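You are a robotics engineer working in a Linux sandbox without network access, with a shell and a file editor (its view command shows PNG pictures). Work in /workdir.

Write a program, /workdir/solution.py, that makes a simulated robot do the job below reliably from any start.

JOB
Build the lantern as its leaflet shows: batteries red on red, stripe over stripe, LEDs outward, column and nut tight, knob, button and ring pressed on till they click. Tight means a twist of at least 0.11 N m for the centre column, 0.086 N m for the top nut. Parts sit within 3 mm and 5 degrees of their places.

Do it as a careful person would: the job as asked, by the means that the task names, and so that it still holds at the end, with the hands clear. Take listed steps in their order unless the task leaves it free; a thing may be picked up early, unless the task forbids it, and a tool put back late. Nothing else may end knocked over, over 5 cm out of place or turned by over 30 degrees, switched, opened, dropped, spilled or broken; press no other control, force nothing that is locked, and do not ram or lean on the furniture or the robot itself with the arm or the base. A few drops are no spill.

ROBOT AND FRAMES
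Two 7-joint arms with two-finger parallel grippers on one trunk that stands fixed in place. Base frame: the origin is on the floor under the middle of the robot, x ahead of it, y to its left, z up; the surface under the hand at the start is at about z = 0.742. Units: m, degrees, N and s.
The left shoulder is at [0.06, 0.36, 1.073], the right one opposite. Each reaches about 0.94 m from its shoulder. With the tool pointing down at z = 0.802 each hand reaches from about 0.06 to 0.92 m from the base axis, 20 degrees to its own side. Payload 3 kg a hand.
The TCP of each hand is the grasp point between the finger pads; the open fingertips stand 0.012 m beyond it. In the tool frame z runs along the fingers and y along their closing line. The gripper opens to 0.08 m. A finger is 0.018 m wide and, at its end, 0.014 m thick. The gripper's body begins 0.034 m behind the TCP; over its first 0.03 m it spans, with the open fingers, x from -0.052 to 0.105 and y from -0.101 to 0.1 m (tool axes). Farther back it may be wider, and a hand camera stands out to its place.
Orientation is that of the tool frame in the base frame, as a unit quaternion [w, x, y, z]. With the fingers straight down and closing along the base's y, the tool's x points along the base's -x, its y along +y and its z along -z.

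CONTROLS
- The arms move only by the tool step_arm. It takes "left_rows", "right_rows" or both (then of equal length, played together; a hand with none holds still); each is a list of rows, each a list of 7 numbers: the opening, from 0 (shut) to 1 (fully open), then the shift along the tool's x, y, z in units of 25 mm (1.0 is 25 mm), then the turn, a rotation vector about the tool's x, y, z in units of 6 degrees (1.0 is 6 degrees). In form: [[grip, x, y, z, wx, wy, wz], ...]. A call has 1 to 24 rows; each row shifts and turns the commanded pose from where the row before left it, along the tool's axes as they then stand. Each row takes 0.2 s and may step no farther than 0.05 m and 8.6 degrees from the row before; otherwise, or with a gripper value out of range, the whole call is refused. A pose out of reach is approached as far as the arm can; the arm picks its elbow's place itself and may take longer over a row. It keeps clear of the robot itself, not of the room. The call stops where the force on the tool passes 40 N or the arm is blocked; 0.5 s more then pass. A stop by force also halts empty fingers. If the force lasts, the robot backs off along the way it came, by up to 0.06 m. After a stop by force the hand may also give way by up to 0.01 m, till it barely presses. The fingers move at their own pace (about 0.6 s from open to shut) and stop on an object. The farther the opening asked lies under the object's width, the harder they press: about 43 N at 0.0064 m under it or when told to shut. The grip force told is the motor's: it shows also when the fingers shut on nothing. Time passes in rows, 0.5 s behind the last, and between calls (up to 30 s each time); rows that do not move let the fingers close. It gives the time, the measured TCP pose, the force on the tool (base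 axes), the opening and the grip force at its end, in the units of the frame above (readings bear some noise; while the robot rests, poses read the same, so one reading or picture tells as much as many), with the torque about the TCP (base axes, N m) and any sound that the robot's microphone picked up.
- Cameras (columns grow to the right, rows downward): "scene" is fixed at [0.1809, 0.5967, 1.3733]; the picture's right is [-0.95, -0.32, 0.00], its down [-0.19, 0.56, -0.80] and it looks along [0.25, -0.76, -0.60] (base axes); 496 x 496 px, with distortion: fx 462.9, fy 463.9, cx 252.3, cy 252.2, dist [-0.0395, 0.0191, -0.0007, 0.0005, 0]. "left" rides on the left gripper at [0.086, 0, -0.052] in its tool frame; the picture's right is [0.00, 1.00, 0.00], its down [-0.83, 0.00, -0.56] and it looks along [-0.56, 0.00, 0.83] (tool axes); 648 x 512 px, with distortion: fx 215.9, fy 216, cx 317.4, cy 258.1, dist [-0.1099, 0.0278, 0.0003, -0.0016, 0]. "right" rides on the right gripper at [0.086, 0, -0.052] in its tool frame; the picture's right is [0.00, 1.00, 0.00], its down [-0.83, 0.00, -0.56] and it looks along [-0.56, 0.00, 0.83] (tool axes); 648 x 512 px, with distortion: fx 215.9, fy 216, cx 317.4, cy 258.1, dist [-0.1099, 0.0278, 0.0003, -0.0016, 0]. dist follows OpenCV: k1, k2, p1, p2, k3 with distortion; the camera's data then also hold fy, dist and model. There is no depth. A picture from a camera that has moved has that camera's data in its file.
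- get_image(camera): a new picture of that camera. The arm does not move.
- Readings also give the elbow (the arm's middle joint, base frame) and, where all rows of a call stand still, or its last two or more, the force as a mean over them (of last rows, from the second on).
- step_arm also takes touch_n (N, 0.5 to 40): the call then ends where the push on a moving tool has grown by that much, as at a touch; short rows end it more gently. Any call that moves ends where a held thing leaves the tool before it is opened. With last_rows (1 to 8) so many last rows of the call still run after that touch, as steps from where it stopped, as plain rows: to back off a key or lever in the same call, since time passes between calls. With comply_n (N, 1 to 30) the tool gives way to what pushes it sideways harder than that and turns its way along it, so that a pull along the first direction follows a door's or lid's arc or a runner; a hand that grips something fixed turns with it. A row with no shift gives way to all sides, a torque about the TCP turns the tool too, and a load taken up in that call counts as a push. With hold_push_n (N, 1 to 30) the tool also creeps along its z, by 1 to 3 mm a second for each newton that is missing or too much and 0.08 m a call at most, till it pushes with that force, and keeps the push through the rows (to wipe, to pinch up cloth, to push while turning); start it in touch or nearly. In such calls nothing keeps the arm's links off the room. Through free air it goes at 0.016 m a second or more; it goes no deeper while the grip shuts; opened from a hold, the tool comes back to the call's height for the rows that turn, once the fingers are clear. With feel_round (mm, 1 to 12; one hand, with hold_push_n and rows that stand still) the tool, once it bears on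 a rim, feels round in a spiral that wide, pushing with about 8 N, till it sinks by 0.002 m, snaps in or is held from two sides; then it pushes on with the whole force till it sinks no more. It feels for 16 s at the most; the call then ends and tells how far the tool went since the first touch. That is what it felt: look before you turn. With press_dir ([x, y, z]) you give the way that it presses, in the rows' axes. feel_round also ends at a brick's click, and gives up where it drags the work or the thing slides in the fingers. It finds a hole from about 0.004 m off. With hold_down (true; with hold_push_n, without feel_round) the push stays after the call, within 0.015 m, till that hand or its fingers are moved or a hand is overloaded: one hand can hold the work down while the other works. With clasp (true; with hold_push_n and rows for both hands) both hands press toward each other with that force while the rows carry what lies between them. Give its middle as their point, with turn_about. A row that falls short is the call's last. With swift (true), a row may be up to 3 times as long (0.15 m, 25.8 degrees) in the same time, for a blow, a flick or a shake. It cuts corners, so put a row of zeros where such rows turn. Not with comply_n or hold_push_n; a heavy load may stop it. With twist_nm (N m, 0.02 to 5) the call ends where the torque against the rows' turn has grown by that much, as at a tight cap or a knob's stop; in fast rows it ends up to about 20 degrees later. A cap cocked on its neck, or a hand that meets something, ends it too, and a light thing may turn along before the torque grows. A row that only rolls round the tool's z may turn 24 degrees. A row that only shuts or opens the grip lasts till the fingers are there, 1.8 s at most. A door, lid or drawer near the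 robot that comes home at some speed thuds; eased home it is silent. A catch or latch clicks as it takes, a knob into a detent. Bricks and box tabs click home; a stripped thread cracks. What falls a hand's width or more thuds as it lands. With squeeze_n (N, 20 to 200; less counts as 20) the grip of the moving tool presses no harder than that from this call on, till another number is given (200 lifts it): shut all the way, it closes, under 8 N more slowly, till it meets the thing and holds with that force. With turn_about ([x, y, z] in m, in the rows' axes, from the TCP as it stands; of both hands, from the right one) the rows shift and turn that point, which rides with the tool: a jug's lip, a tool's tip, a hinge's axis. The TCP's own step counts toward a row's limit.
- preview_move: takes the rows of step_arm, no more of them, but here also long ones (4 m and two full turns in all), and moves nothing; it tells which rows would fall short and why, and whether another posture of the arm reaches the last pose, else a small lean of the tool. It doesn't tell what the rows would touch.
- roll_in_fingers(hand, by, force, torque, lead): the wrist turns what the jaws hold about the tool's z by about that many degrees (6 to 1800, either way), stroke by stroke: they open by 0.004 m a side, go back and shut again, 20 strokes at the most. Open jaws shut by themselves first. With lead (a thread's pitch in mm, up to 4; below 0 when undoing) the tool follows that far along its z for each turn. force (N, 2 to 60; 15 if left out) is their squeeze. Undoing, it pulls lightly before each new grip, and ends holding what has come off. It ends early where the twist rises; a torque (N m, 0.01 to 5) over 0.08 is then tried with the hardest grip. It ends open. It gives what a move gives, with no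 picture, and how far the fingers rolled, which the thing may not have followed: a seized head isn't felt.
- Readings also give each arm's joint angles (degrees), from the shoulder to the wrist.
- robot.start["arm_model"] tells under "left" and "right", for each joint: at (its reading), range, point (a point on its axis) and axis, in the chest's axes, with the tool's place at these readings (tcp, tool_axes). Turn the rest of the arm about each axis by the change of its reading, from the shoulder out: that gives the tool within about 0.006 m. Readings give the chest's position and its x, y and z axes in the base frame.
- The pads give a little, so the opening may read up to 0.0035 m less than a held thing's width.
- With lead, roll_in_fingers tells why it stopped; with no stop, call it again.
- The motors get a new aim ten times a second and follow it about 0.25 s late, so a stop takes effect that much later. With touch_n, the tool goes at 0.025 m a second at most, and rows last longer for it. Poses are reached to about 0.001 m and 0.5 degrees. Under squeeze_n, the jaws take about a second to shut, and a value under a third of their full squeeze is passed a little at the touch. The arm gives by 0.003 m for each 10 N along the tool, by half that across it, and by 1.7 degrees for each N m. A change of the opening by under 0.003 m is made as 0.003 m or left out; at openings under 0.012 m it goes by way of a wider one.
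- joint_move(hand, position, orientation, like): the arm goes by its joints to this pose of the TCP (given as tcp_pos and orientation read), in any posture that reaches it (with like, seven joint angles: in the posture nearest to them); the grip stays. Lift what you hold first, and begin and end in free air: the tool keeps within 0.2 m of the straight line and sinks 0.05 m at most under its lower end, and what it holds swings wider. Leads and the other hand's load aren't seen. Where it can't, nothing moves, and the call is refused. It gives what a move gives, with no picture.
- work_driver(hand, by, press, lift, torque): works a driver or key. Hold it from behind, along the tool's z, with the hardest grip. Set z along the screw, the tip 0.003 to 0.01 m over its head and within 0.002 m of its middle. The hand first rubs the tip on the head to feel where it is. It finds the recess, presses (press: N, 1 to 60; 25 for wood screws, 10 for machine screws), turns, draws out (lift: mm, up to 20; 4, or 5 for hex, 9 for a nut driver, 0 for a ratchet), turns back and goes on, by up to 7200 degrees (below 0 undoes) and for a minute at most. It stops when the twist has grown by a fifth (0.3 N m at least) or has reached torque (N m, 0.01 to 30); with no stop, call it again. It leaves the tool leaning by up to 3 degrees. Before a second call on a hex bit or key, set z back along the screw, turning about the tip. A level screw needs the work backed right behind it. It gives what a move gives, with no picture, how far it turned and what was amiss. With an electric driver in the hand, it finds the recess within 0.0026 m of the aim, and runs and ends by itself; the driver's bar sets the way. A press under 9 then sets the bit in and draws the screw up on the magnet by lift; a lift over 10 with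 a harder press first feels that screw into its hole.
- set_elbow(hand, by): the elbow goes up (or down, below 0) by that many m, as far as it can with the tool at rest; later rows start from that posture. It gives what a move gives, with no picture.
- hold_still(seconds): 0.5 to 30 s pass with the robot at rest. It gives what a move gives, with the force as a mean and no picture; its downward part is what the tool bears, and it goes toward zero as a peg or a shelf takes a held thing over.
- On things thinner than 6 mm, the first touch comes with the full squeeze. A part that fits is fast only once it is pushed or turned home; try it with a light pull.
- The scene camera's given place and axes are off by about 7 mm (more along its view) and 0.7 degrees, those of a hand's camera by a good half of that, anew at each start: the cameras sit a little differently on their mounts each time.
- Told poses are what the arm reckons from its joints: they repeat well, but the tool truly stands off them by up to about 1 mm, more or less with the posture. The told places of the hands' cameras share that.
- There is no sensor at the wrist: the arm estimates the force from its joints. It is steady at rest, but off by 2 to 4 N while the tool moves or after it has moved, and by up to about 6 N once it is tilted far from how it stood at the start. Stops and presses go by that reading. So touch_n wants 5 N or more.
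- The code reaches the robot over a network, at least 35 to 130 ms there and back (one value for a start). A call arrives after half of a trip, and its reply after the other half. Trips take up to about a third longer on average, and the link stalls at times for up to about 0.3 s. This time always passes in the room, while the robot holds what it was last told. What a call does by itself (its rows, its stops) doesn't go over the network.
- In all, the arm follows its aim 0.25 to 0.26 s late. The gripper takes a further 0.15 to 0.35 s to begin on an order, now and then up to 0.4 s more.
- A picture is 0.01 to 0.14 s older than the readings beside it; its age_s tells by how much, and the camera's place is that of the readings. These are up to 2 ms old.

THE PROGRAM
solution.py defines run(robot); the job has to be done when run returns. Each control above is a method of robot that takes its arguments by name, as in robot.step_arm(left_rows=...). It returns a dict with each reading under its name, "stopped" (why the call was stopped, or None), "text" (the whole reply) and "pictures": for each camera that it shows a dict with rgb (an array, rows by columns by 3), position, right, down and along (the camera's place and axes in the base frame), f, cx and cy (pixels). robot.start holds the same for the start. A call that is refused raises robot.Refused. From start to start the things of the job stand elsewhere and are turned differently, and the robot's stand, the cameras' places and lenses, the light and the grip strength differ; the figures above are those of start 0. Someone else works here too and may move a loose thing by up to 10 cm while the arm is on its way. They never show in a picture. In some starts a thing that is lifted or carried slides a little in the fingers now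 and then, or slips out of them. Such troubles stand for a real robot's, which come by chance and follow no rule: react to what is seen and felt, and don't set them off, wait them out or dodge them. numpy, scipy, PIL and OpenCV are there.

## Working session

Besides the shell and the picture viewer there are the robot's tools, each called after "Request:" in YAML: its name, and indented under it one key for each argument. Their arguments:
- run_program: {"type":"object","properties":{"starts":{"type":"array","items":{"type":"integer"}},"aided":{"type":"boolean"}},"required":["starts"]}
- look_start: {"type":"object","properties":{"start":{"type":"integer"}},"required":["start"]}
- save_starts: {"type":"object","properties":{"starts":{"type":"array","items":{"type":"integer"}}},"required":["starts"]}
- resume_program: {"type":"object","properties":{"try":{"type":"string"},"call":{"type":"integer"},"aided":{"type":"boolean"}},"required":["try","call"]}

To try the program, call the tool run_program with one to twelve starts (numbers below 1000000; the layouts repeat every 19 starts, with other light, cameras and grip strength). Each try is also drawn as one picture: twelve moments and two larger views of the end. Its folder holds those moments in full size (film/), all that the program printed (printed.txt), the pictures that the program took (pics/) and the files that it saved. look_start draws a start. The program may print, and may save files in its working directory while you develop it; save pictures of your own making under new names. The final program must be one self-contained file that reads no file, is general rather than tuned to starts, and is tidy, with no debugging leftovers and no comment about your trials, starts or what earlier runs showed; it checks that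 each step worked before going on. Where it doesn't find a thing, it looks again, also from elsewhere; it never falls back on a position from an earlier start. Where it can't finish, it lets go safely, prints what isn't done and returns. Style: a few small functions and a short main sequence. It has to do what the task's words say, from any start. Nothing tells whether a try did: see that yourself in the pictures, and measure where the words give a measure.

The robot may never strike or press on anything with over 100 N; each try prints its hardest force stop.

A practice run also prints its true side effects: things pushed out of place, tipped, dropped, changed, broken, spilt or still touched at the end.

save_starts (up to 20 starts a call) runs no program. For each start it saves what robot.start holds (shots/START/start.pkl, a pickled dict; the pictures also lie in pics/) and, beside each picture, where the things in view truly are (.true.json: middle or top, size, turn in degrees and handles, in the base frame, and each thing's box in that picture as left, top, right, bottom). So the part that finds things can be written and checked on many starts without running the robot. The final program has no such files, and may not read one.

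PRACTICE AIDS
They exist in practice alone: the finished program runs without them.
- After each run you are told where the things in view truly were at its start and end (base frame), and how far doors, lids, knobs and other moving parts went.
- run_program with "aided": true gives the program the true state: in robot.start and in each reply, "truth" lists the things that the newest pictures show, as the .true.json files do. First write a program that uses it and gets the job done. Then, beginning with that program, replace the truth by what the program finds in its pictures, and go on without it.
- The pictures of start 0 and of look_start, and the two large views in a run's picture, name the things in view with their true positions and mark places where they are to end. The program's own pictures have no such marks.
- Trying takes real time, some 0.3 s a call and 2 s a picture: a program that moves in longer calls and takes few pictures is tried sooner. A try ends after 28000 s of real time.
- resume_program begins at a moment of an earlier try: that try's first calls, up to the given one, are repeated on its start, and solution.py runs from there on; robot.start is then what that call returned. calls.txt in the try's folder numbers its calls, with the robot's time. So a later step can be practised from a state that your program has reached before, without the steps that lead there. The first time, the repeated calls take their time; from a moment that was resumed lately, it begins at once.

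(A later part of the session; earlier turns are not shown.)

```bash
cd /workdir && sed -n 620,1200p solution.py
```

```text
        weights = weights + weight
    return (total / weights[..., None]).astype(np.float32)


def outline_match(field, corners):
    """For each cell, how much of a flat outline around it lies on edges that rise inward."""
    a, b = corners[:, :2] / CELL, np.roll(corners[:, :2], -1, 0) / CELL
    half = int(np.abs(a).max()) + 2
    kernel = np.zeros((2 * half + 1, 2 * half + 1, 2), np.float32)
    for p, q in zip(a, b):
        count = int(norm(q - p) * 2) + 1
        cells = np.round(np.linspace(p, q, count + 1)[:-1]).astype(int) + half
        np.add.at(kernel, (cells[:, 0], cells[:, 1]), np.array([p[1] - q[1], q[0] - p[0]]) / count)
    return sum(cv2.filter2D(field[..., k], -1, kernel[..., k], borderType=cv2.BORDER_CONSTANT) for k in (0, 1)) / norm(b - a).sum()


def edge_support(views, masks, pieces, pose, reach):
    """The mean strength of the edges along the pieces' outlines, each piece counting alike."""
    steps = [find_edges(view, [piece], inv(view.camera) @ pose, reach, mask)[3]
             for view, mask in zip(views, masks) for piece in pieces]
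    return np.mean([np.clip(s, 0, 15).sum() / max(len(s), 1) for s in steps])


def best_views(views, pose, covers, count=2):
    def worth(view):
        shown = sample(view.open_pixels(covers), view.project(apply(pose, cylinder(25, 10)))[None]).mean()
        return shown * sharpness(view, pose[:3, 3])
    return sorted(views, key=worth)[-count:]


def search(kind, views, allowed, covers, height=0.0):
    """The likeliest pose of a thing of this kind at a height over the allowed cells, and how well it matches there."""
    corners, colour = kind.key
    middle = frame((*corners[:, :2].mean(0), 0))
    pivot = inv(frame(np.array(kind.rest[:3]) * MM, *kind.rest[3:])) @ middle
    field = edge_field(views, colour, corners[0, 2] + height, covers)
    matches = np.array([outline_match(field, apply(frame(yaw=yaw) @ inv(middle), corners)) for yaw in kind.yaws])
    match, results = matches.max(0) * allowed, []
    while len(results) < kind.tries and all(score ** 2 < match.max() for score, _ in results):
        cell = np.unravel_index(np.argmax(match), match.shape)
        pose = frame(GRID[cell] + (0, 0, height), kind.yaws[np.argmax(matches[:, cell[0], cell[1]])]) @ inv(pivot)
        near = best_views(views, pose, covers)
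        masks = [view.open_pixels(covers) for view in near]
        for reach in (4, 1.5):
            pose = max((pose @ pivot @ frame(yaw=360 * k / kind.faces) @ inv(pivot) for k in range(kind.faces)),
                       key=lambda p: edge_support(near, masks, kind.looks, p, reach))
            pose, share = fit_standing(near, kind.looks, pose, covers, reaches=(reach + 2, 3, 2))
        results.append((np.sqrt(max(match[cell], 0)) * share, pose))
        match[norm(GRID - GRID[cell]) < 0.015] = 0
    score, pose = max(results, key=lambda result: result[0])
    return pose, score


def family(name):
    return name.rstrip(" 1234")


def rack_of(name):
    return next((rack for rack in RACKS if name in RACKS[rack]), None)


def kind_of(name):
    return KINDS[family(name)]


def bodies_of(name):
    return [(*body, 0, 0, 0)[:7] for body in kind_of(name).body]


def solids_of(name, pose):
    """The room that a thing takes, with what lies under it."""
    under = max(0, pose[2, 3] - TABLE) / MM * (tilt_of(pose) < 10)
    solids = [Solid(pose, sx, sy, z0 - under, *rest) for sx, sy, z0, *rest in bodies_of(name)]
    return solids + [Solid(pose @ SHEET, 304, 424, -150, 3)] * (name == "leaflet")


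def covers_of(name, pose):
    if name in ("mat", "globe"):
        return []
    covers = [block(sx, sy, z0, z1, x, y, corner) for sx, sy, z0, z1, corner, x, y in bodies_of(name)]
    if name == "leaflet":
        covers = [np.vstack(covers + [kind_of(name).looks[0][0]])]
    return [apply(pose, corners) for corners in covers]


class Scene(dict):
    """The poses of the things, by name."""

    def solids(self, *without):
        return [solid for name, pose in self.items() if name not in without for solid in solids_of(name, pose)]

    def covers(self, *without):
        return [cover for name, pose in self.items() if name not in without for cover in covers_of(name, pose)]

    def free_cells(self, *without, gap=0.004):
        """Cells of the table that the known things leave free."""
        points = GRID.reshape(-1, 3) + [0, 0, 0.003]
        free = Solid(self["mat"], 680, 940, -10, 10, y=-15).distance(points) < 0
        for solid in self.solids(*without):
            near = free & (norm(points - solid.pose[:3, 3]) < norm(solid.half) + gap)
            free[near] = solid.distance(points[near]) > gap
        return free.reshape(GRID.shape[:2])

    def find(self, name, views, allowed=None):
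        """Looks for a thing all over the table and notes its pose; False if it does not show."""
        allowed = self.free_cells(name) if allowed is None else allowed
        pose, score = search(kind_of(name), views, allowed, self.covers(name))
        if score > kind_of(name).least:
            self[name] = pose
            self.update({part: pose @ frame((0, y * MM, 0.006)) for part, y in RACKS.get(name, {}).items()})
        return score > kind_of(name).least

    def map_table(self, views_by_hand):
        """Finds everything in the hands' first pictures, and with them how each camera sits."""
        views = sum(views_by_hand, [])
        self.find("mat", views, True)
        self.find("leaflet", views, norm(GRID - self["mat"][:3, 3] - (0.13, 0, 0)) < 0.15)
        large = [name for name in LOOSE[:3] if self.find(name, views)]
        for own in views_by_hand:
            mount = calibrate(own, [(KINDS[name].looks, self[name]) for name in large])
            for view in own:
                view.mount = mount
        for name in ("mat", "leaflet", *large):
            near = best_views(views, self[name], []) if name in large else views
            self[name] = fit_standing(near, KINDS[name].looks, self[name])[0]
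        for name in (*RACKS, *LOOSE[3:]):
            self.find(name, views)


# ---------------------------------------------------------------- finding things that have fallen

# A fallen thing lies on one of its sides or leans, and may be turned end for end.
FALLS = [frame(yaw=yaw, pitch=pitch, roll=roll) @ side for side in (np.eye(4), frame(pitch=90), frame(roll=90))
         for yaw in np.arange(0, 360, 7.5) for pitch, roll in ((0, 0), (11, 0), (22, 0), (36, 0), (0, 11), (0, 22), (0, 36))]
FLIPS = [np.eye(4), frame(yaw=180), frame(pitch=180), frame(roll=180)]
TUMBLES = [frame(yaw=yaw, pitch=90) for yaw in range(0, 360, 45)]


def footing(solids, x, y, half=0.1):
    """Points round a spot on which a thing could rest: on the table, and on top of the solids."""
    steps = np.arange(-half, half + MM, 0.004)
    flat = np.stack(np.meshgrid(x + steps, y + steps, [0]), -1).reshape(-1, 3)
    tops = [flat[solid.distance(flat + (0, 0, solid.pose[2, 3])) < 0] + (0, 0, solid.high[2] - MM)
            for solid in solids if solid.high[2] < TABLE + 0.165]
    return np.vstack([flat + (0, 0, TABLE)] + tops)


def edge_maps(view, colour, mask):
    """For each of 16 outward directions, how well each pixel would do as a point of an outline."""
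    down, right = np.gradient(cv2.GaussianBlur(view.layer(colour), (0, 0), 1.0))
    size = np.sqrt(down ** 2 + right ** 2 + 2.5 ** 2)
    maps = [np.clip(-(right * np.cos(a) + down * np.sin(a)) / size, 0, 1) ** 3 for a in np.arange(16) * np.pi / 8]
    maps = [cv2.GaussianBlur(cv2.dilate(m.astype(np.float32), np.ones((5, 5))), (0, 0), 1.0) for m in maps]
    return np.where(mask > 0, maps, np.float32(0.25))


def rough_poses(kind, views, masks, feet):
    """Poses, best first, in which the outlines roughly lie on edges while the thing rests on one of the feet."""
    pieces = [piece for piece in kind.looks if np.ptp(piece[0], axis=0).min() > MM][:4]
    maps = [[edge_maps(view, colour, mask) for _, colour in pieces] for view, mask in zip(views, masks)]
    found = []
    for fall in FALLS:
        turned = apply(fall, kind.corners)
        pose, score = moved(fall, -turned[turned[:, 2] < turned[:, 2].min() + MM].mean(0)), 0
        for view, mask, own in zip(views, masks, maps):
            to_camera = inv(view.camera)
            centres = (view.K @ apply(to_camera, feet).T).astype(np.float32)
            for (corners, _), edges in zip(pieces, own):
                points, _, normals = outline(view, corners, to_camera @ moved(pose, feet.mean(0)), 6.0)
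                way = np.round(np.arctan2(normals[:, 1:], normals[:, :1]) * 8 / np.pi).astype(int) % 16
                u, v, w = centres[:, None] + (view.K @ to_camera[:3, :3] @ apply(pose, points).T).astype(np.float32)[..., None]
                v, u = (np.clip(a / np.maximum(w, 0.01) + 0.5, 0, size - 1).astype(int) for a, size in zip((v, u), mask.shape))
                score = score + (edges[way, v, u] - 0.4).sum(0)
        found += [(score[k], moved(pose, feet[k])) for k in np.argsort(score)[-2:]]
    return [pose for _, pose in sorted(found, key=lambda entry: -entry[0])], pieces


def distinct(kind, poses, solids, count):
    """The first poses that lie neither inside a solid nor in nearly the same room as an earlier one."""
    kept, size, middle = [], np.ptp(kind.corners, axis=0), kind.middle
    for pose in poses:
        room = np.r_[apply(pose, middle), ((pose[:3, :3] * size) @ pose[:3, :3].T).ravel() / 3]
        if len(kept) < count and all(norm(room - other) > 0.007 for other, _ in kept) and clearance(pose, middle[None], solids) > 0:
            kept.append((room, pose))
    return [pose for _, pose in kept]


class Sight:
    """Pictures of one spot, with the covers and solids that hide parts of it."""

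    def __init__(self, views, covers, solids):
        self.views, self.solids = views, solids
        self.masks = [view.open_pixels(covers) for view in views]

    def hidden(self, view, points, in_hole):
        """Which points lie behind a solid; those inside one count only if the thing may stand in a hole."""
        rays = view.camera[:3, 3] - points
        rays = points + rays / norm(rays)[:, None] * (np.linspace(0, 0.36, 15) ** 2)[:, None, None]
        inside = np.zeros(rays.shape[:2], bool)
        for solid in self.solids:
            near = ((rays > solid.low) & (rays < solid.high)).all(-1)
            inside[near] |= solid.distance(rays[near]) < -MM / 2
        return inside.any(0) & (in_hole | ~inside[0])

    def evidence(self, pieces, pose):
        """By how many more of the outlines' points lie on an edge than do not, and out of how many."""
        matches, count = [], 0
        for view, mask in zip(self.views, self.masks):
            points, edges, _, steps = find_edges(view, pieces, inv(view.camera) @ pose, 1.5, mask)
            points, count = apply(pose, points), count + len(points)
            match = np.clip(steps / 5, 0, 1) / (1 + (norm(edges - view.project(points)) / 1.6) ** 4)
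            matches = np.r_[matches, match[~self.hidden(view, points, abs(pose[2, 2]) > 0.99)]]
        return np.sum(matches - 0.45), max(len(matches), 0.6 * count, 50)

    def fit(self, pieces, middle, poses, reaches):
        """The poses near the given ones in which the outlines lie on edges, best first."""
        fitted = []
        for pose in poses:
            x, _ = fit([(view, mask, pieces, lambda x, c=inv(view.camera): c @ nudged(pose, x, middle))
                        for view, mask in zip(self.views, self.masks)], [0.005] * 3 + [0.2] * 3, reaches)
            fitted.append(nudged(pose, x, middle))
        return sorted(fitted, key=lambda pose: -self.evidence(pieces, pose)[0])


def laid_flat(kind, pose):
    """The pose in which a thing would rest on the table, on the side that is lowest."""
    down = pose[:3, np.argmax(np.abs(pose[2, :3]))]
    turn = np.cross(down * np.sign(down[2]), (0, 0, 1))
    pose = nudged(pose, [0, 0, 0, *turn / np.sinc(np.arcsin(norm(turn)) / np.pi)], kind.middle)
    return raised(pose, TABLE - apply(pose, kind.corners)[:, 2].min())


def search_fallen(scene, name, views, spot, likely):
    """The pose of a thing that lies anyhow near a spot, or near one of the likely poses, and how well it matches there."""
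    kind, solids = kind_of(name), scene.solids()
    twins, middle = scene.covers(*[other for other in scene if family(other) != family(name)]), kind.middle
    sight = Sight(views, twins, scene.solids("mat", "base", "globe"))

    def worth(pose):
        """A long thing does not stand on its head, and its foot stays near where it came down."""
        unlikely = 100 * (middle[2] > 0.03 and tilt_of(pose) > 125) + 100 * norm((pose - likely[0])[:2, 3])
        return sight.evidence(kind.pieces, pose)[0] - unlikely * (middle[2] > 0.03)

    poses, pieces = rough_poses(kind, views, sight.masks, footing(solids, *spot))
    poses = sight.fit(pieces, middle, distinct(kind, poses, solids, 25), (7, 4, 2.5))
    flips = FLIPS + [frame(yaw=90), frame(yaw=-90)] * (kind.faces == 4) + TUMBLES * (name in ("knob", "button"))
    poses = [pose @ frame(middle) @ flip @ frame((0, 0, slide) - middle) for pose in distinct(kind, poses, solids, 5)
             for flip in flips for slide in ((-0.018, -0.009, 0, 0.009, 0.018) if middle[2] > 0.06 else (0,))]
    poses = sight.fit(kind.pieces, middle, poses, (4, 2.5, 2))
    poses += sight.fit(kind.pieces, middle, [pose for pose in likely if norm(pose[:2, 3] - spot) < 0.15], (8, 5, 3, 2))
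    pose = max(poses, key=worth, default=likely[0])
    if kind.round:
        pose = pose @ frame(yaw=np.degrees(np.arctan2(pose[2, 1], pose[2, 0])))
    flat = fit_standing(views, kind.pieces, laid_flat(kind, pose), twins, reaches=(3, 2, 2))[0]
    (lying, _), (leaning, count) = sight.evidence(kind.pieces, flat), sight.evidence(kind.pieces, pose)
    lies = lying > 0.9 * leaning or apply(pose, middle)[2] < TABLE + 0.002
    return flat if lies else pose, leaning / count


# ---------------------------------------------------------------- the two arms at the table

class Trouble(Exception):
    """A step did not work."""


class Lost(Trouble):
    """A thing is not where it should be: on its spot, or in the fingers."""

    def __init__(self, name, how, *likely):
        super().__init__(f"the {name} {how}")
        self.name, self.likely = name, likely


# Places (x, y, heading) from which the hands look at the table: first always, then only for what is missed.
SURVEY = {"left": [(0.72, 0.16, -20), (0.52, -0.05, -80), (0.50, 0.22, 0)],
          "right": [(0.50, -0.37, 0), (0.72, -0.37, 20), (0.55, -0.10, 80)]}
MORE_VIEWS = [(0.72, -0.27, 110), (0.70, 0.10, -120), (0.70, -0.42, 70), (0.68, -0.08, 100), (0.40, -0.42, 0),
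              (0.40, -0.15, 0), (0.40, 0.15, 0), (0.58, 0.28, -60), (0.56, -0.44, 60)]
LOOKOUT = 1.045


@functools.cache
def body_points(name):
    return np.vstack([block(sx, sy, z, None, x, y, corner) for sx, sy, z0, z1, corner, x, y in bodies_of(name)
                      for z in np.linspace(z0, z1, int((z1 - z0) / 12) + 2)])
< truncated lines 286-306 >
...the spots to which they were moved

    def survey(self):
        """Finds all things, and how the cameras sit."""
        views = []
        for arm in self.arms[::-1]:
            arm.move(raised(arm.pose, max(0, 1.05 - arm.pose[2, 3])))
            arm.go_home()
        for arm in self.arms:
            views.append([])
            for x, y, yaw in SURVEY[arm.side]:
                arm.move(pointing((x, y, LOOKOUT), yaw, -15))
                views[-1].append(arm.look())
            arm.go_home()
            mount = mount_by_fingers(views[-1][0])
            for view in views[-1]:
                view.mount = mount
        self.scene.map_table(views)
        for arm, own in zip(self.arms, views):
            arm.mount = own[0].mount
        self.look_again([name for name in (*RACKS, *LOOSE) if name not in self.scene], sum(views, []))

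    def look_again(self, missing, views):
        """Looks at the table from ever more sides, and then from near, for things that have not shown yet."""
        for x, y, yaw in MORE_VIEWS:
            if missing:
                self.use(self.arms[int(y < 0)])
                self.travel(pointing((x, y, LOOKOUT), yaw, -15))
                views.append(self.arm.look())
                missing = [name for name in missing if not self.scene.find(name, views)]
        for name in missing:
            if name in RACKS:
                raise Trouble(f"the {name} is nowhere to be seen")
            self.scene[name] = self.scene["mat"]
            self.look_for(name)

    def look_round(self, x, y, solids):
        """Pictures of a spot from three sides, each from as near as the hand can get."""
        self.use(self.arms[int(y < 0)])
        arm, views = self.arm, []
        solids, bearing = self.obstacles(arm) + solids, arm.chain.bearing(frame((x, y, 0)))
        middle = bearing + 45 * arm.chain.sign
        for yaw in middle + np.array([-115, 0, 115]) * np.sign(middle - arm.chain.wound(arm.pose) + 0.01):
            for height, back in itertools.product((0.13, 0.17, 0.21, 0.25, 0.29), (0, 0.05, -0.05, 0.1)):
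                tool = pointing(apply(frame((x, y, TABLE + height), bearing), (-back, 0, 0)), yaw)
                if self.comfort(arm, tool, arm.opening, solids) > 0.6:
                    self.travel(tool, solids)
                    views.append(arm.look())
                    break
        return views

    def look_for(self, name, *likely):
        """Finds a thing that has fallen or was moved, first round the likely poses, then ever farther from the first."""
        spots = [apply(self.scene["mat"], (x, y, 0))[:2] for x in (-0.24, -0.08, 0.08) for y in np.arange(-0.4, 0.41, 0.16)]
        old, finds = self.scene.pop(name), []
        likely = [*likely, old]
        for spot in [likely[0][:2, 3]] + sorted(spots, key=lambda spot: norm(spot - likely[0][:2, 3])):
            views = self.look_round(*spot, [solid for pose in likely for solid in solids_of(name, pose)])
            finds.append(search_fallen(self.scene, name, views, spot, likely) if views[1:] else (old, 0))
            pose, score = max(finds, key=lambda find: find[1])
            if score > kind_of(name).chance * (1 - len(finds) / 50):
                in_rack = rack_of(name) and name not in self.fallen and norm((pose - old)[:3, 3]) < 0.004 and tilt_of(pose) < 8
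                self.scene[name] = old if in_rack else pose
                self.fallen |= set() if in_rack else {name}
                return
        raise Trouble(f"the {name} is nowhere to be seen")

    def set_lantern(self, pose):
        for name, place in self.built.items():
            self.scene[name] = pose @ place

    def use(self, arm):
        """Makes an arm the working one, with the other out of its way and its own shoulder not twisted round."""
        if arm is not self.arm or abs(arm.joints[2]) > 35:
            self.park()
        self.arm = arm

    def park(self):
        """Takes the working hand up into the open, and from there home."""
        arm = self.arm
        if norm(arm.pose[:3, 3] - arm.home[:3, 3]) > 0.01:
            middle, spread = np.array([0.55, -0.1 * arm.chain.sign, 1.1]), (0.07, 0.18, 0)
            self.travel(pointing(np.clip(arm.pose[:3, 3], middle - spread, middle + spread), heading(arm.pose)), patient=False)
            arm.go_home()
            self.check_load()

    def other(self, arm):
        return self.arms[arm is self.arms[0]]

    def obstacles(self, arm, *without):
        return [Solid(self.other(arm).home, 230, 230, -450, 20, 100)] + self.scene.solids(*without)

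    def check_load(self):
        arm, load = self.arm, self.load
        if load and (arm.dropped or arm.width < max(load.width - 0.004, 0.00035)):
            self.load, last = None, arm.pose @ load.pose
            arm.opening = min(load.width + 0.004, 0.08)
            arm.move(backed(arm.pose, 0.03), step=0.01)
            raise Lost(load.name, "slipped out of the fingers", frame((*last[:2, 3], TABLE + 0.006), yaw_of(last)))

    def move(self, *targets, **pace):
        arrived = self.arm.move(*targets, **pace)
        self.check_load()
        if not arrived:
            raise Trouble("the arm was stopped on its way")

    def ways(self, goal):
        """Ways to the goal, lowest first: up, across and down, also off the side wall, with the hand upright or first aside."""
        start = self.arm.pose
        lowest = min(max(start[2, 3], goal[2, 3]), min(start[2, 3], goal[2, 3]) + 0.1)
        for height in lowest + np.r_[0:0.3:0.02, -0.02:-0.11:-0.02]:
            ends = [raised(end, max(0, height - end[2, 3])) for end in (start, goal)]
            yield ends
            if min(start[1, 3], goal[1, 3]) < -0.38:
                yield [ends[0]] + [moved(end, (0, max(0, -0.38 - end[1, 3]), 0)) for end in ends] + [ends[1]]
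            if max(start[2, 2], goal[2, 2]) > -0.95 and height > min(start[2, 3], goal[2, 3]) + 0.05:
                stops = [pointing(end[:3, 3], heading(end)) for end in ends]
                yield [raised(start, 0.02)][:int(start[2, 2] > -0.95)] + stops + [raised(goal, 0.04)][:int(goal[2, 2] > -0.95)]
        for up, angle in itertools.product((0.04, 0.1, 0.16), ROUND[::3]):
            aside = pointing(apply(frame(start[:3, 3], angle), (0.1, 0, up)), heading(start))
            yield [start, aside] + [raised(end, max(0, LOOKOUT - end[2, 3])) for end in (aside, goal)]

    def arm_follows(self, stops, solids, room):
        """Whether the joints can lead the tool through the stops, with the arm clear of everything as its elbow swings."""
        chain, joints, way = self.arm.chain, self.arm.joints, self.arm.way(stops)
        ease, room = min(chain.ease(joints) - 3, -15), min(chain.clearance(joints, solids) - 0.003, room)
        descent = len(self.arm.way(stops[:-1]))
        for k, pose in list(enumerate(way))[2:]:
            plain = chain.solve(pose)
            joints = plain if k == descent and chain.swing(joints) > SWING else chain.solve(pose, joints)
            if chain.ease(plain) < ease or joints is None or chain.clearance(joints, solids) < room:
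                return False
        return True

    def travel(self, goal, solids=None, gap=0.015, patient=True):
        """Takes the working hand to the goal over the lowest clear way, or if there is none, by way of its home."""
        arm, carried = self.arm, [self.load] * bool(self.load)
        points = np.vstack([hand_points(round(max(arm.opening, arm.width), 3))]
                           + [apply(load.pose, body_points(load.name)) for load in carried])
        solids = solids or self.obstacles(arm, *[load.name for load in carried])
        gap = min([gap] + [clearance(raised(end, 0.3), points, solids[1:]) - 0.002 for end in (arm.pose, goal)])
        for stops in self.ways(goal):
            across = [stops[0]] + [pose for a, b in zip(stops, stops[1:]) for pose in arm.leg(a, b, step=0.015, turn=6)]
            clear = all(clearance(pose, points, solids[1:], gap + MM) >= gap for pose in across)
            if clear and self.arm_follows(stops + [goal], solids, 0.003 if patient else -0.005):
                self.move(*stops, step=0.025 if carried else 0.04)
                arm.raise_elbow()
                return self.move(goal, step=0.015)
        if not patient:
            raise Trouble("there is no clear way for the arm")
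        self.park()
        self.travel(goal, solids, patient=False)

    def comfort(self, arm, tool, opening, solids):
        """1 or more where the hand has room and the arm is at ease, below 0 where it cannot go."""
        points = hand_points(round(opening, 3))
        too_far = norm(tool[:3, 3] - arm.chain.points[0]) > 0.95 or arm.chain.sign * arm.chain.bearing(tool) > 66
        if too_far or tool[2, 2] > -0.45 or apply(tool, points)[:, 2].min() < TABLE - MM:
            return -9.0
        room = min(clearance(pose, points, solids) for pose in (tool, backed(tool, 0.03)))
        if room < 0:
            return -1 + room
        postures = [arm.chain.solve(pose) for pose in (tool, raised(backed(tool, 0.05), 0.03))]
        ease = min(map(arm.chain.ease, postures))
        if ease > 0:
            room = min(room, arm.chain.clearance(postures[0], solids) / 2)
        natural = 1 - abs(arm.chain.wound(tool) - arm.chain.bearing(tool)) / 180 - 30 * max(0, arm.chain.sign * tool[1, 3] - 0.17)
        doubt = 0.2 ** sum(np.abs((tool - pose) * (1, 1, 1, 50)).max() < 0.2 for pose in self.failed)
        return doubt * (min(room / 0.008, ease / 20, 1) + 0.1 * (min(room / 0.03, 1) + min(ease / 45, 1) + natural))


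# ---------------------------------------------------------------- grips, and plans for them

ROUND = tuple(range(0, 360, 15))
LEANS = [side + lean for side in ROUND[::6] for lean in (0, 15, 25, 45, 65, 75)]
FINGERTIPS, PALM = 0.0123, -0.0347      # along the tool's z


@dataclass
class Grip:
    pose: np.ndarray        # of the tool, in the part's frame
    width: float            # between the pads
    opening: float          # on the way to it


def grips(width, wider, heights, headings=(0,), lean=0):
    """Grips across a part's axis; sizes in mm."""
    return [Grip(pointing((0, 0, height * MM), yaw, lean), width * MM, min(width + wider, 80) * MM)
            for height in heights for yaw in headings]


@dataclass
class Part:
    """How a kind of part is handled; sizes in mm."""
    placing: list           # grips with which it is put in
    pinches: list           # grips that, at any lean, serve to move it over the table
    rim: float              # how far over its seat it stops if it misses
    over: float             # how far over its seat it is lined up
    spins: tuple = tuple(frame(yaw=yaw) for yaw in ROUND)    # turns that leave it the same
    passing: tuple = ()     # grips with which it is picked up lying and passed to the other hand
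    free: float = 12        # how much wider the fingers are opened to let it go
    stop: float = 0         # how far over its seat the hand's way ends
    squeeze: float = 200


ALONG, ACROSS, FIXED = (90, -90), (0, 180), (np.eye(4),)
RIMS = [Grip(frame(yaw=yaw) @ pointing((0.0447, 0, 0.0255), turn), 0.002, 0.018) for yaw in ROUND[::6] for turn in ALONG]
ENDS = [Grip(frame((0, 0, 0.035), roll=roll), 0.0695, 0.08) for roll in ALONG]
HALVES = [Grip(pointing((x, 0, 0.0175), yaw), 0.0215, 0.0355) for x in (0.018, -0.018) for yaw in ACROSS]
PARTS = {
    "base": Part([], RIMS, 0, 30, FIXED),
    "battery": Part(grips(64.8, 15, [30], ALONG), grips(64.8, 15, [17.5, 30], ALONG) + grips(21.5, 14, [17.5, 30], ACROSS) + HALVES,
                    11, 50, FIXED, free=15),
    "deck": Part(grips(50.7, 20, [50], ALONG), grips(50.7, 20, [50, 54], ALONG + ACROSS), 25, 60, FIXED, free=16),
    "button": Part(grips(12.9, 16, [17]), grips(12.9, 12, [7, 17], ROUND), 10, 45, free=6, stop=1.2),
    "knob": Part(grips(15.8, 16, [17]), grips(15.8, 12, [7, 17], ROUND), 10, 45, free=5, stop=1.2),
    "board": Part(grips(1.2, 19, [64], ALONG), grips(13.5, 10, [9, 25, 45, 61], ACROSS) + grips(1.2, 12, [9, 35, 62], ALONG) + ENDS,
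                  10.5, 40, FIXED, grips(13.5, 10, [30, 20], ACROSS, 90)),
    "column": Part(grips(7.6, 16, [160]), grips(7, 12, [15, 40, 160], ROUND) + grips(15.6, 10, [65, 85, 105], ROUND),
                   54, 125, passing=grips(15.6, 10, [90, 105, 70], ROUND, 90), stop=5),
    "retainer": Part(grips(48.6, 21, [19]), grips(48.6, 16, [6.5, 19], ROUND), 70, 90, stop=15.3),
    "globe": Part(grips(57.6, 22, [91]), grips(57.6, 20, [45, 70, 91], ROUND), 138, 158, free=16, stop=11.3, squeeze=20),
    "rod": Part(grips(5.6, 16, [85]), grips(5.6, 10, [9, 27, 45, 64, 82], ROUND), 16, 50,
                Part.spins + tuple(frame((0, 0, 0.091), yaw, 180) for yaw in ROUND), grips(5.6, 10, [45, 33], ROUND, 90), free=10),
    "hood": Part(grips(34.4, 21, [30]), grips(34.4, 21, [30, 33], ROUND), 53, 70, free=15),
    "nut": Part(grips(29, 16, [16]), grips(29, 14, [7, 16], ROUND), 24, 50, stop=7),
    "ring": Part(grips(5.6, 18, [40], ACROSS), grips(15.6, 10, [2], ALONG) + grips(35, 12, [28.5], ALONG) + grips(5.6, 12, [43], ACROSS),
                 9, 40, FIXED, grips(15.6, 10, [2], ALONG, 90), stop=1.5),
}


def part_of(name):
    return PARTS[family(name)]


def lowest(pose, points):
    return apply(pose, points)[:, 2].min()


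def above_table(pose, candidates):
    """Those grips on a thing that come from above, raised till the fingertips clear the table."""
    for grip in candidates:
        tool, points = pose @ grip.pose, hand_points(round(grip.opening, 3))
        if tool[2, 2] < -0.69 and abs(tool[2, 1]) < 0.35:
            lift = max(0, TABLE - lowest(tool, points[points[:, 2] > 0]))
            on_pad = -lift * tool[2, :3]
            if abs(on_pad[0]) < 0.0075 and on_pad[2] < 0.012 and lowest(raised(tool, lift), points[points[:, 2] < -0.03]) > TABLE + 0.003:
                yield Grip(inv(pose) @ raised(tool, lift), grip.width, grip.opening)


def leaning_grips(name, pose):
    """All grips that serve to move a thing, however it lies."""
    own = solids_of(name, np.eye(4))
    for lean in LEANS[:1 if name == "base" else None]:
        for grip in above_table(pose, [Grip(g.pose @ frame(pitch=-lean), g.width, g.opening) for g in part_of(name).pinches]):
            points = hand_points(round(grip.opening, 3))
            if clearance(grip.pose, points if lean else points[points[:, 2] < -0.03], own) > 0.002:
                yield grip


@dataclass
class Plan:
    worth: float = -1.0     # about 1 if it is easy, below 0 if it cannot be done
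    name: str = None
    arm: Arm = None
    grip: Grip = None
    spin: np.ndarray = None     # the turn that the thing is taken to have
    target: int = 0
    second: Grip = None     # the other hand's grip, if it is passed on


def best(plans):
    return max(plans, key=lambda plan: plan.worth, default=Plan())


def placings(bench, arm, name, targets, snug):
```

```bash
cd /workdir && sed -n 1200,1560p solution.py
```

```text
def placings(bench, arm, name, targets, snug):
    """How easy it is to hold a thing at the easiest of the targets, with each grip; snug are the things that it fits into."""
    part, solids = part_of(name), bench.obstacles(arm, name, *snug)
    return [(*max((bench.comfort(arm, target @ grip.pose, grip.width + part.free * MM, solids), k) for k, target in enumerate(targets)), grip)
            for grip in part.placing]


def plan_direct(bench, name, targets, snug, without=()):
    """The best way for one hand to bring a thing to one of the targets."""
    plans, pose = [], bench.scene[name]
    for arm in bench.arms:
        solids = bench.obstacles(arm, name, *without, *snug[:99 * (norm((pose - targets[0])[:3, 3]) < 0.015)])
        for put, k, grip in placings(bench, arm, name, targets, snug):
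            for spin in part_of(name).spins:
                pick = bench.comfort(arm, pose @ spin @ grip.pose, grip.opening, solids) if put > 0 and tilt_of(pose @ spin) < 30 else -1
                plans.append(Plan(min(pick, put) + 0.1 * max(pick, put) + 0.03 * (arm is bench.arm), name, arm, grip, spin, k))
    return best(plans)


def plan_passing(bench, name, targets, snug):
    """The best way for one hand to pick up a lying thing and for the other to bring it to one of the targets."""
    plans, part = [], part_of(name)
    for arm in bench.arms:
        put, k, second = max(placings(bench, bench.other(arm), name, targets, snug), key=lambda option: option[0])
        solids = bench.obstacles(arm, name)
        for spin in part.spins[::len(ROUND)]:
            pose = bench.scene[name] @ spin
            for grip in above_table(pose, part.passing):
                pick = bench.comfort(arm, pose @ grip.pose, grip.opening, solids) - 3 * abs((pose @ grip.pose)[2, 1])
                plans.append(Plan(min(pick, put) - 10 * abs((grip.pose - part.passing[0].pose)[2, 3]), name, arm, grip, spin, k, second))
    return best(plans)


def off_rest(name, pose):
    """By how many degrees a thing is tilted from how it should rest: upright, or flat if it is to be passed on."""
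    if not part_of(name).passing:
        return tilt_of(pose)
    thinnest = np.argmin(np.ptp(kind_of(name).corners, axis=0))
    return abs(tilt_of(pose) - 90) if kind_of(name).round else np.degrees(np.arccos(min(abs(pose[2, thinnest]), 1)))


def setting_down(name, hold, most=60):
    """What is missing at best if a held thing is to come down as it should lie, and the tool's pose for that, over the origin."""
    kind, points, options = kind_of(name), hand_points(0.04), []
    for lean in range(-most, most + 1, 5):
        tool = pointing((0, 0, 0), 0, lean)
        thing = lowest(tool @ hold, kind.corners)
        floor = min(thing, lowest(tool, points[points[:, 2] > 0]))
        if lowest(tool, points[points[:, 2] < -0.03]) > floor + 0.004:
            miss = off_rest(name, tool @ hold) + 2 * (thing - floor) / MM
            options.append((miss + abs(lean) / 10, moved(tool, (*-apply(tool @ hold, kind.middle)[:2], TABLE - floor))))
    return min(options, key=lambda option: option[0])


def shift_cost(name, pose, grip):
    """How poor a grip is for moving a thing: aslant, off its middle, or of no use for turning it the way it should lie."""
    kind, tool = kind_of(name), pose @ grip.pose
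    aside = norm(grip.pose[:3, 3] - kind.middle) / np.ptp(kind.corners, axis=0).max()
    return setting_down(name, inv(grip.pose))[0] / 70 + 2 * abs(tool[2, 1]) + aside / 2 - tool[2, 2] ** 2 / 5


def plan_shift(bench, name, without=()):
    """The best way to pick a thing up so as to set it down elsewhere, turned toward the way it should lie."""
    plans, pose = [], bench.scene[name]
    solids = [bench.obstacles(arm, name, *without) for arm in bench.arms]
    for grip in leaning_grips(name, pose):
        for arm, near in zip(bench.arms, solids):
            if (pick := bench.comfort(arm, pose @ grip.pose, grip.opening, near)) > 0.1:
                plans.append(Plan(4 + min(pick, 0.6) + 0.1 * pick - shift_cost(name, pose, grip), name, arm, grip, np.eye(4)))
    return best(plans)


def push_ways(bench, name, others):
    """Shifts along which a thing slides freely to where it has more room, best first."""
    pose, kind, ways = bench.scene[name], kind_of(name), []
    body, along = apply(raised(pose, 0.002), body_points(name)), pose[:3, np.argmax(np.ptp(kind.corners, axis=0)) * (name != "base")]
    for angle, length in itertools.product(ROUND[::6 if np.ptp(kind.corners) > 0.06 else 2], (0.03, 0.06, 0.09, 0.12)):
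        shift = frame(yaw=angle + np.degrees(np.arctan2(along[1], along[0])))[:3, 0] * length
        rooms = [clearance(frame(part * shift), body, others, 0.03) for part in np.linspace(0, 1, 9)]
        end = apply(pose, [kind.middle]) + shift
        if min(rooms) > min(rooms[0], 0.002) - 0.003 and Solid(bench.scene["mat"], 640, 800, -10, 300).distance(body + shift).max() < 0:
            reach = sorted(norm((end[0] - arm.chain.points[0])[:2]) for arm in bench.arms)[name == "base"]
            if name != "base" or (reach < 0.74 and end[0, 0] > 0.36 and length > 0.05):
                ways.append((rooms[-1] + min(gaps(others, end, (0.03, 0.1))[0], 0.13) - max(reach, 0.68) - length / 10, shift))
    return [shift for _, shift in sorted(ways, key=lambda way: -way[0])]


def pushers(name, pose, own, way):
    """Tool poses with the shut fingertips just behind a thing that is to be pushed along a way, and how good each is."""
    points, body = hand_points(0.0), apply(pose, kind_of(name).corners)
    across, floor = np.cross(way, (0, 0, 1)), max(TABLE, body[:, 2].min())
    floor += (name == "base") * max(0.01, (max(solid.high[2] for solid in own) - TABLE) / 7)
    for turn, lean, sway in itertools.product(ROUND[::2], (0, 15, -15, 30, -30, 38, 45, -45), (0, 18, -18)):
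        tool = pointing((0, 0, 0), turn + np.degrees(np.arctan2(way[1], way[0])), lean, sway)
        tips = apply(tool, points[points[:, 2] > 0])
        low = tips[tips[:, 2] < tips[:, 2].min() + max(MM, (body[:, 2].max() - floor) / 2)]
        spare, reach = np.ptp(low @ across) / 2, (np.ptp(body @ way) + np.ptp(low @ way)) / 2
        for aside in (0, spare, -spare)[:1 if name == "base" else 3]:
            spot = apply(pose, kind_of(name).middle) - low.mean(0) - reach * way + aside * across
            start = moved(tool, (*spot[:2], floor - tips[:, 2].min()))
            while clearance(start, points[points[:, 2] > -0.02], own) < 0.003:
                start = moved(start, -0.003 * way)
            if clearance(start, points[points[:, 2] < -0.03], own) > (0.009 if name == "base" else 0.003):
                yield start, 60 * min(spare - abs(aside), 0.007) - abs(lean) / 200 - abs(np.sin(np.radians(2 * turn))) / 4


def plan_push(bench, name):
    """The best way to push a thing, or the lantern by its base, into the open: the arm, the tool's first pose and its shift."""
    group = list(bench.built) if name == "base" else [name]
    others, points = bench.scene.solids(*group), hand_points(0.0)
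    own = [Solid(bench.scene[member], *body) for member in group for body in bodies_of(member)]
    shadow = [solid for member in group for solid in solids_of(member, bench.scene[member])]

    @functools.cache
    def starts(*way):
        return [(tool, good) for tool, good in pushers(name, bench.scene[name], own, np.array(way))
                if clearance(tool, points, others, 0.003) > MM and clearance(backed(tool, 0.025), points, shadow) > 0.003]

    for shift in push_ways(bench, name, others):
        stages = np.linspace(0, 1, 5)[:, None] * shift
        options = [(good + 100 * room, tool) for tool, good in starts(*(shift / norm(shift)).round(6))
                   if (room := min(clearance(moved(tool, stage), points, others, 0.005) for stage in stages)) > MM]
        for (_, tool), arm in itertools.product(sorted(options, key=lambda option: -option[0])[:60], bench.arms):
            near = bench.obstacles(arm, *group)
            if all(bench.comfort(arm, moved(tool, stage), 0, near) > 0.15 for stage in stages[::2]):
                if arm.chain.clearance(arm.chain.solve(tool), shadow) > 0.01:
                    return arm, tool, shift
    return None, None, None


def gaps(solids, spots, heights=(0, 0.1)):
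    """How far spots on the table are from the solids; tall ones count as nearer."""
    return np.min([solid.distance(spots + (0, 0, height)) - height / 3 for solid in solids for height in heights], axis=0)


def grown(scene):
    """The room that the lantern will take when it is built."""
    return [Solid(scene["base"], 104, 104, 0, 160, 30), Solid(scene["base"], *round_body(30, 0, 185))]


def free_spots(bench, name, arm):
    """The freest spots on the table: for the base between the arms and well off the racks, for a part in easy reach of the arm."""
    scene, others = bench.scene, bench.scene.solids(name)
    spots = np.vstack([GRID[::5, ::5].reshape(-1, 3), scene[name][:3, 3]])
    spots = spots[Solid(scene["mat"], 540, 680, -10, 10).distance(spots) < 0]
    reach, far = (norm((spots - hand.chain.points[0])[:, :2]) for hand in (arm, bench.other(arm)))
    if name == "base":
        worth = np.minimum(gaps(others, spots), 0.08) / 3 + np.minimum(gaps(scene.solids(*LOOSE), spots), 0.16) / 2
        worth += 4 * np.minimum(gaps(others, spots, [0]) - 0.073, 0) - 0.05 * np.abs(spots[:, 1])
        easy = (np.maximum(reach, far) < 0.72) & (np.abs(spots[:, 1]) < 0.15) & (spots[:, 0] > max(0.37, scene["mat"][0, 3] - 0.22))
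    else:
        worth = np.minimum(gaps(others + grown(scene), spots), 0.11)
        worth -= sum(0.01 * (norm(spots - spot) < 0.05) for other, spot in bench.put_down if other == name)
        worth -= 0.04 * ((np.abs(reach - 0.58) > 0.1) | (np.abs(spots[:, 1] - arm.home[1, 3] / 2) > 0.2))
        easy = (np.abs(reach - 0.59) < 0.15) & (arm.chain.sign * spots[:, 1] < 0.16) & (spots[:, 1] > -0.39)
    worth -= ~easy + 0.01 * norm(spots - scene[name][:3, 3])
    for _ in range(12):
        yield (spot := spots[np.argmax(worth)])
        worth[norm(spots - spot) < 0.06] = -9


def next_grips(name, pose):
    """The grips with which a thing is taken from that pose: to build it in, or else to turn it the right way up."""
    part = part_of(name)
    if tilt_of(pose) < 30 and part.placing or name == "base":
        return [Grip(spin @ g.pose, g.width, g.opening) for spin in part.spins[:len(ROUND):2] for g in part.placing or part.pinches]
    passing = [Grip(spin @ g.pose, g.width, g.opening) for spin in part.spins[::len(ROUND)] for g in above_table(pose @ spin, part.passing)]
    return passing or sorted(leaning_grips(name, pose), key=lambda grip: shift_cost(name, pose, grip))[:4]


def handiness(bench, arm, name, pose, candidates, without=()):
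    """How easily a hand could take a thing from that pose by one of the grips, even beside the grown lantern."""
    solids = bench.obstacles(arm, name, *without) + grown(bench.scene) * (name != "base")
    return max((bench.comfort(arm, pose @ grip.pose, grip.opening, solids) for grip in candidates), default=0)


def plan_setting(bench, tool):
    """The tool's pose for setting the held thing down on a free spot where it is easy to take again, or None."""
    arm, load, options = bench.arm, bench.load, [(-9, 0, None)]
    solids, rest = bench.obstacles(arm, load.name), laid_flat(kind_of(load.name), tool @ load.pose)
    again = next_grips(load.name, rest)
    for rank, spot in enumerate(free_spots(bench, load.name, arm)):
        for place in (frame(spot * (1, 1, 0), yaw) for yaw in ROUND[::2]):
            if (ease := min(bench.comfort(arm, place @ tool, load.width + 0.016, solids), 0.7)) > 0.1:
                ease += np.clip(handiness(bench, arm, load.name, place @ rest, again), -0.5, 0.7) / 2
                options.append((ease - rank / 50 - abs(wrap(heading(place @ tool) - heading(arm.pose))) / 2000, ease, place @ tool))
        _, ease, goal = max(options, key=lambda option: option[0])
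        if ease > 0.9:
            break
    return goal


# ---------------------------------------------------------------- taking things and putting them in place

PECKS = sorted(itertools.product(np.arange(-3, 4) * 1.2 * MM, np.arange(-2, 3) * MM), key=lambda p: np.hypot(p[0], 1.5 * p[1]))


def see_on_table(bench, name):
    """Corrects a thing's pose by a picture from near; a thing in a rack goes by its rack."""
    scene, seen = bench.scene, rack_of(name) or name
    options = dict(shift=0.001, turn=0.005, reaches=(4, 2.5, 2)) if rack_of(name) else {}
    pose, share = fit_standing([bench.arm.look()], kind_of(seen).looks, scene[seen], scene.covers(name, seen), **options)
    if share < kind_of(seen).least or (norm((pose - scene[seen])[:3, 3]) > 0.004 and seen == name):
        raise Lost(name, "is not where it was")
    scene[name] = pose @ inv(scene[seen]) @ scene[name]


def close_on(arm, name, grip):
    """Shuts the fingers on a thing; what they then hold, if it is as wide as it should be."""
    for _ in range(3):
        if arm.grip(0, squeeze_n=part_of(name).squeeze):
            break
        arm.grip(grip.opening)
    arm.dropped = False
    if abs(arm.width - grip.width) < 0.003 and arm.width > 0.0004:
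        return Load(name, inv(grip.pose), arm.width)
    arm.grip(grip.opening)


def pinch_up(arm, width):
    """Lifts a flat thing a little by its edges, gently and with the fingertips held down, so that they cannot ride up on it."""
    arm.follow([arm.pose] * 3, hold_push_n=8)
    arm.grip(width - MM, hold_push_n=8)
    return raised(arm.pose, 0.004)


def take(bench, plan):
    """Picks a thing up."""
    arm, name, grip, scene = plan.arm, plan.name, plan.grip, bench.scene
    bench.use(arm)
    scene[name], arm.opening = scene[name] @ plan.spin, grip.opening
    hover = raised(backed(scene[name] @ grip.pose, 0.025), 0.025)
    if name in bench.fallen:
        bench.travel(hover)
    else:
        bench.travel(pointing(hover[:3, 3], yaw_of(scene[name])) if family(name) == "board" else hover)
        see_on_table(bench, name)
    goal = scene[name] @ grip.pose
    bench.move(raised(backed(goal, 0.025), 0.025), backed(goal, 0.025))
    if not arm.probe(raised(goal, 0.004), 8, 0.0025):
        if name == "base" or lowest(goal, hand_points(round(grip.opening, 3))) < TABLE + 0.002:
            arm.settle(raised(goal, 0.004))
            arm.probe(raised(goal, -0.004), step=0.001)
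            goal = raised(goal, (arm.pose - goal)[2, 3] + 0.0002)
            if family(name) == "board" and grip.width > 0.01:
                goal, scene[name] = pinch_up(arm, grip.width), raised(scene[name], 0.004)
        arm.settle(goal, 0.0006)
        bench.load = None if arm.pushed else close_on(arm, name, grip)
    if not bench.load:
        bench.failed.append(goal)
        bench.move(backed(goal, 0.04), step=0.01)
        raise Lost(name, "was missed by the fingers")
    bench.load.pose[0, 3] = (inv(arm.pose) @ scene[name])[0, 3]
    bench.move(moved(arm.pose, 0.05 * (scene[name] if tilt_of(scene[name]) < 30 else np.eye(4))[:3, 2]), step=0.01)


def let_go(bench, pose):
    """Opens the fingers on a thing that now stands at the pose, and draws the hand back."""
    arm, load = bench.arm, bench.load
    bench.load, bench.scene[load.name] = None, pose
    arm.grip(min(load.width + part_of(load.name).free * MM, 0.08))
    bench.move(backed(arm.pose, 0.05), step=0.01)


def touch_table(bench, tools):
    """Lowers the held thing onto a free spot, by the first tool pose (over the origin) that fits; tells how early it touched."""
    arm, goal = bench.arm, next((goal for tool in tools if (goal := plan_setting(bench, tool)) is not None), None)
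    if goal is None:
        raise Trouble(f"there is no room to set the {bench.load.name} down")
    bench.travel(raised(goal, 0.02))
    arm.probe(raised(goal, -0.004), step=0.001)
    bench.check_load()
    return (arm.pose - goal)[2, 3]


def set_down(bench):
    """Puts the held thing on a free spot, as near as can be to the way it should lie."""
    load = bench.load
    touch_table(bench, (setting_down(load.name, load.pose, most)[1] for most in (60, 35, 20, 0)))
    pose = bench.arm.pose @ load.pose
    let_go(bench, laid_flat(kind_of(load.name), pose))
    bench.fallen.discard(load.name)
    bench.put_down.append((load.name, pose[:3, 3]))
    if tilt_of(pose) > 3:
        raise Lost(load.name, "has to be found again")


def shift(bench, name):
    """Moves a thing to a free spot; False if no hand can do so."""
    plan = plan_shift(bench, name)
    if plan.worth > 0:
        take(bench, plan)
        set_down(bench)
    return plan.worth > 0


def see_turn(bench, slack):
    """Finds how the lantern stands after a screw or a push may have turned it; its middle is known within the slack."""
    arm, scene, top = bench.arm, bench.scene, "deck" if "deck" in bench.built else "base"
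    bench.travel(pointing(raised(scene["base"], 0.24)[:3, 3], arm.chain.bearing(scene["base"])) @ frame((0.06, 0, 0)))
    view, pieces = arm.look(), KINDS[top].looks[:1]
    covers = [cover for name in ("hood", "retainer") if name in bench.built for cover in covers_of(name, scene[name])]
    masks = [view.open_pixels(covers)]
    pose = max((scene[top] @ frame(yaw=yaw) for yaw in range(-42, 49, 6)), key=lambda p: edge_support([view], masks, pieces, p, 3))
    pose = fit_standing([view], pieces, pose, covers, shift=slack)[0]
    bench.set_lantern(pose @ inv(bench.built[top]))


def push(bench, name):
    """Pushes the lantern aside, or a part into the open, where it has to be found again; False if no hand can do so."""
    arm, tool, way = plan_push(bench, name)
    if not arm:
        return False
    bench.use(arm)
    arm.opening = 0
    bench.travel(raised(backed(tool, 0.025), 0.025))
    bench.move(backed(tool, 0.025))
    if not arm.probe(raised(tool, 0.004), 8, 0.0025):
        arm.settle(raised(tool, 0.004), 0.0008)
        arm.probe(raised(tool, -0.004), step=0.001)
        floor = (arm.pose - tool)[2, 3]
        for lift in np.array([-0.3, 0.2, 0.7] if family(name) == "board" else [2.6, 3.2, 3.8]) * MM:
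            arm.move(raised(arm.pose, floor + lift - (arm.pose - tool)[2, 3]))
            stuck = arm.probe(moved(raised(tool, floor + lift), way), 12, 0.004)
            if not stuck:
                break
    gone = (arm.pose - tool)[:3, 3] * (1, 1, 0)
    bench.failed.append(tool)
    bench.move(moved(arm.pose, -0.003 * way / norm(way)), backed(arm.pose, 0.05), step=0.01)
    if name == "base":
        bench.set_lantern(moved(bench.scene[name], gone - 0.004 * way / norm(way)))
        see_turn(bench, 0.004)
        return True
    bench.pushes += 1
    raise Lost(name, "has to be found again", moved(bench.scene[name], gone))


def meeting(bench, second):
    """Where the working hand shows its load to the other one, which is to take it by the second grip, and both hands' poses."""
    giver, taker, load = bench.arm, bench.other(bench.arm), bench.load
    solids, options = bench.scene.solids(load.name), []
    spins = [spin for spin in part_of(load.name).spins[:len(ROUND)] if abs((load.pose @ spin @ second.pose)[1, 1]) < 0.1]
    for x, y, height, spin in itertools.product((0.5, 0.56, 0.62), (-0.1, 0, 0.1), (0.13, 0.18, 0.23, 0.3), spins):
        given = pointing((x, y, TABLE + height), 90 * giver.chain.sign, 45)
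        taken = given @ load.pose @ spin @ second.pose
        ease = min(bench.comfort(arm, raised(tool, -0.03), 0.03, solids) for arm, tool in ((giver, given), (taker, taken)))
        options.append((min(ease, 1.2) + 3 * min(norm((given - bench.scene["base"])[:2, 3]), 0.18) - height, given, taken))
    return max(options, key=lambda option: option[0])[1:]


def hand_over(bench, second):
    """Passes the held thing to the other hand."""
    giver, taker, name = bench.arm, bench.other(bench.arm), bench.load.name
    given, taken = meeting(bench, second)
    bench.travel(given)
    goal, taker.opening, load = giver.pose @ inv(given) @ taken, second.opening, None
    helper = copy.copy(bench)
    helper.arm, helper.load = taker, None
    helper.travel(backed(goal, 0.12))
    if taker.move(backed(goal, 0.025), step=0.02) and not taker.probe(goal, 8, 0.0025):
        taker.settle(goal, 0.0006)
```

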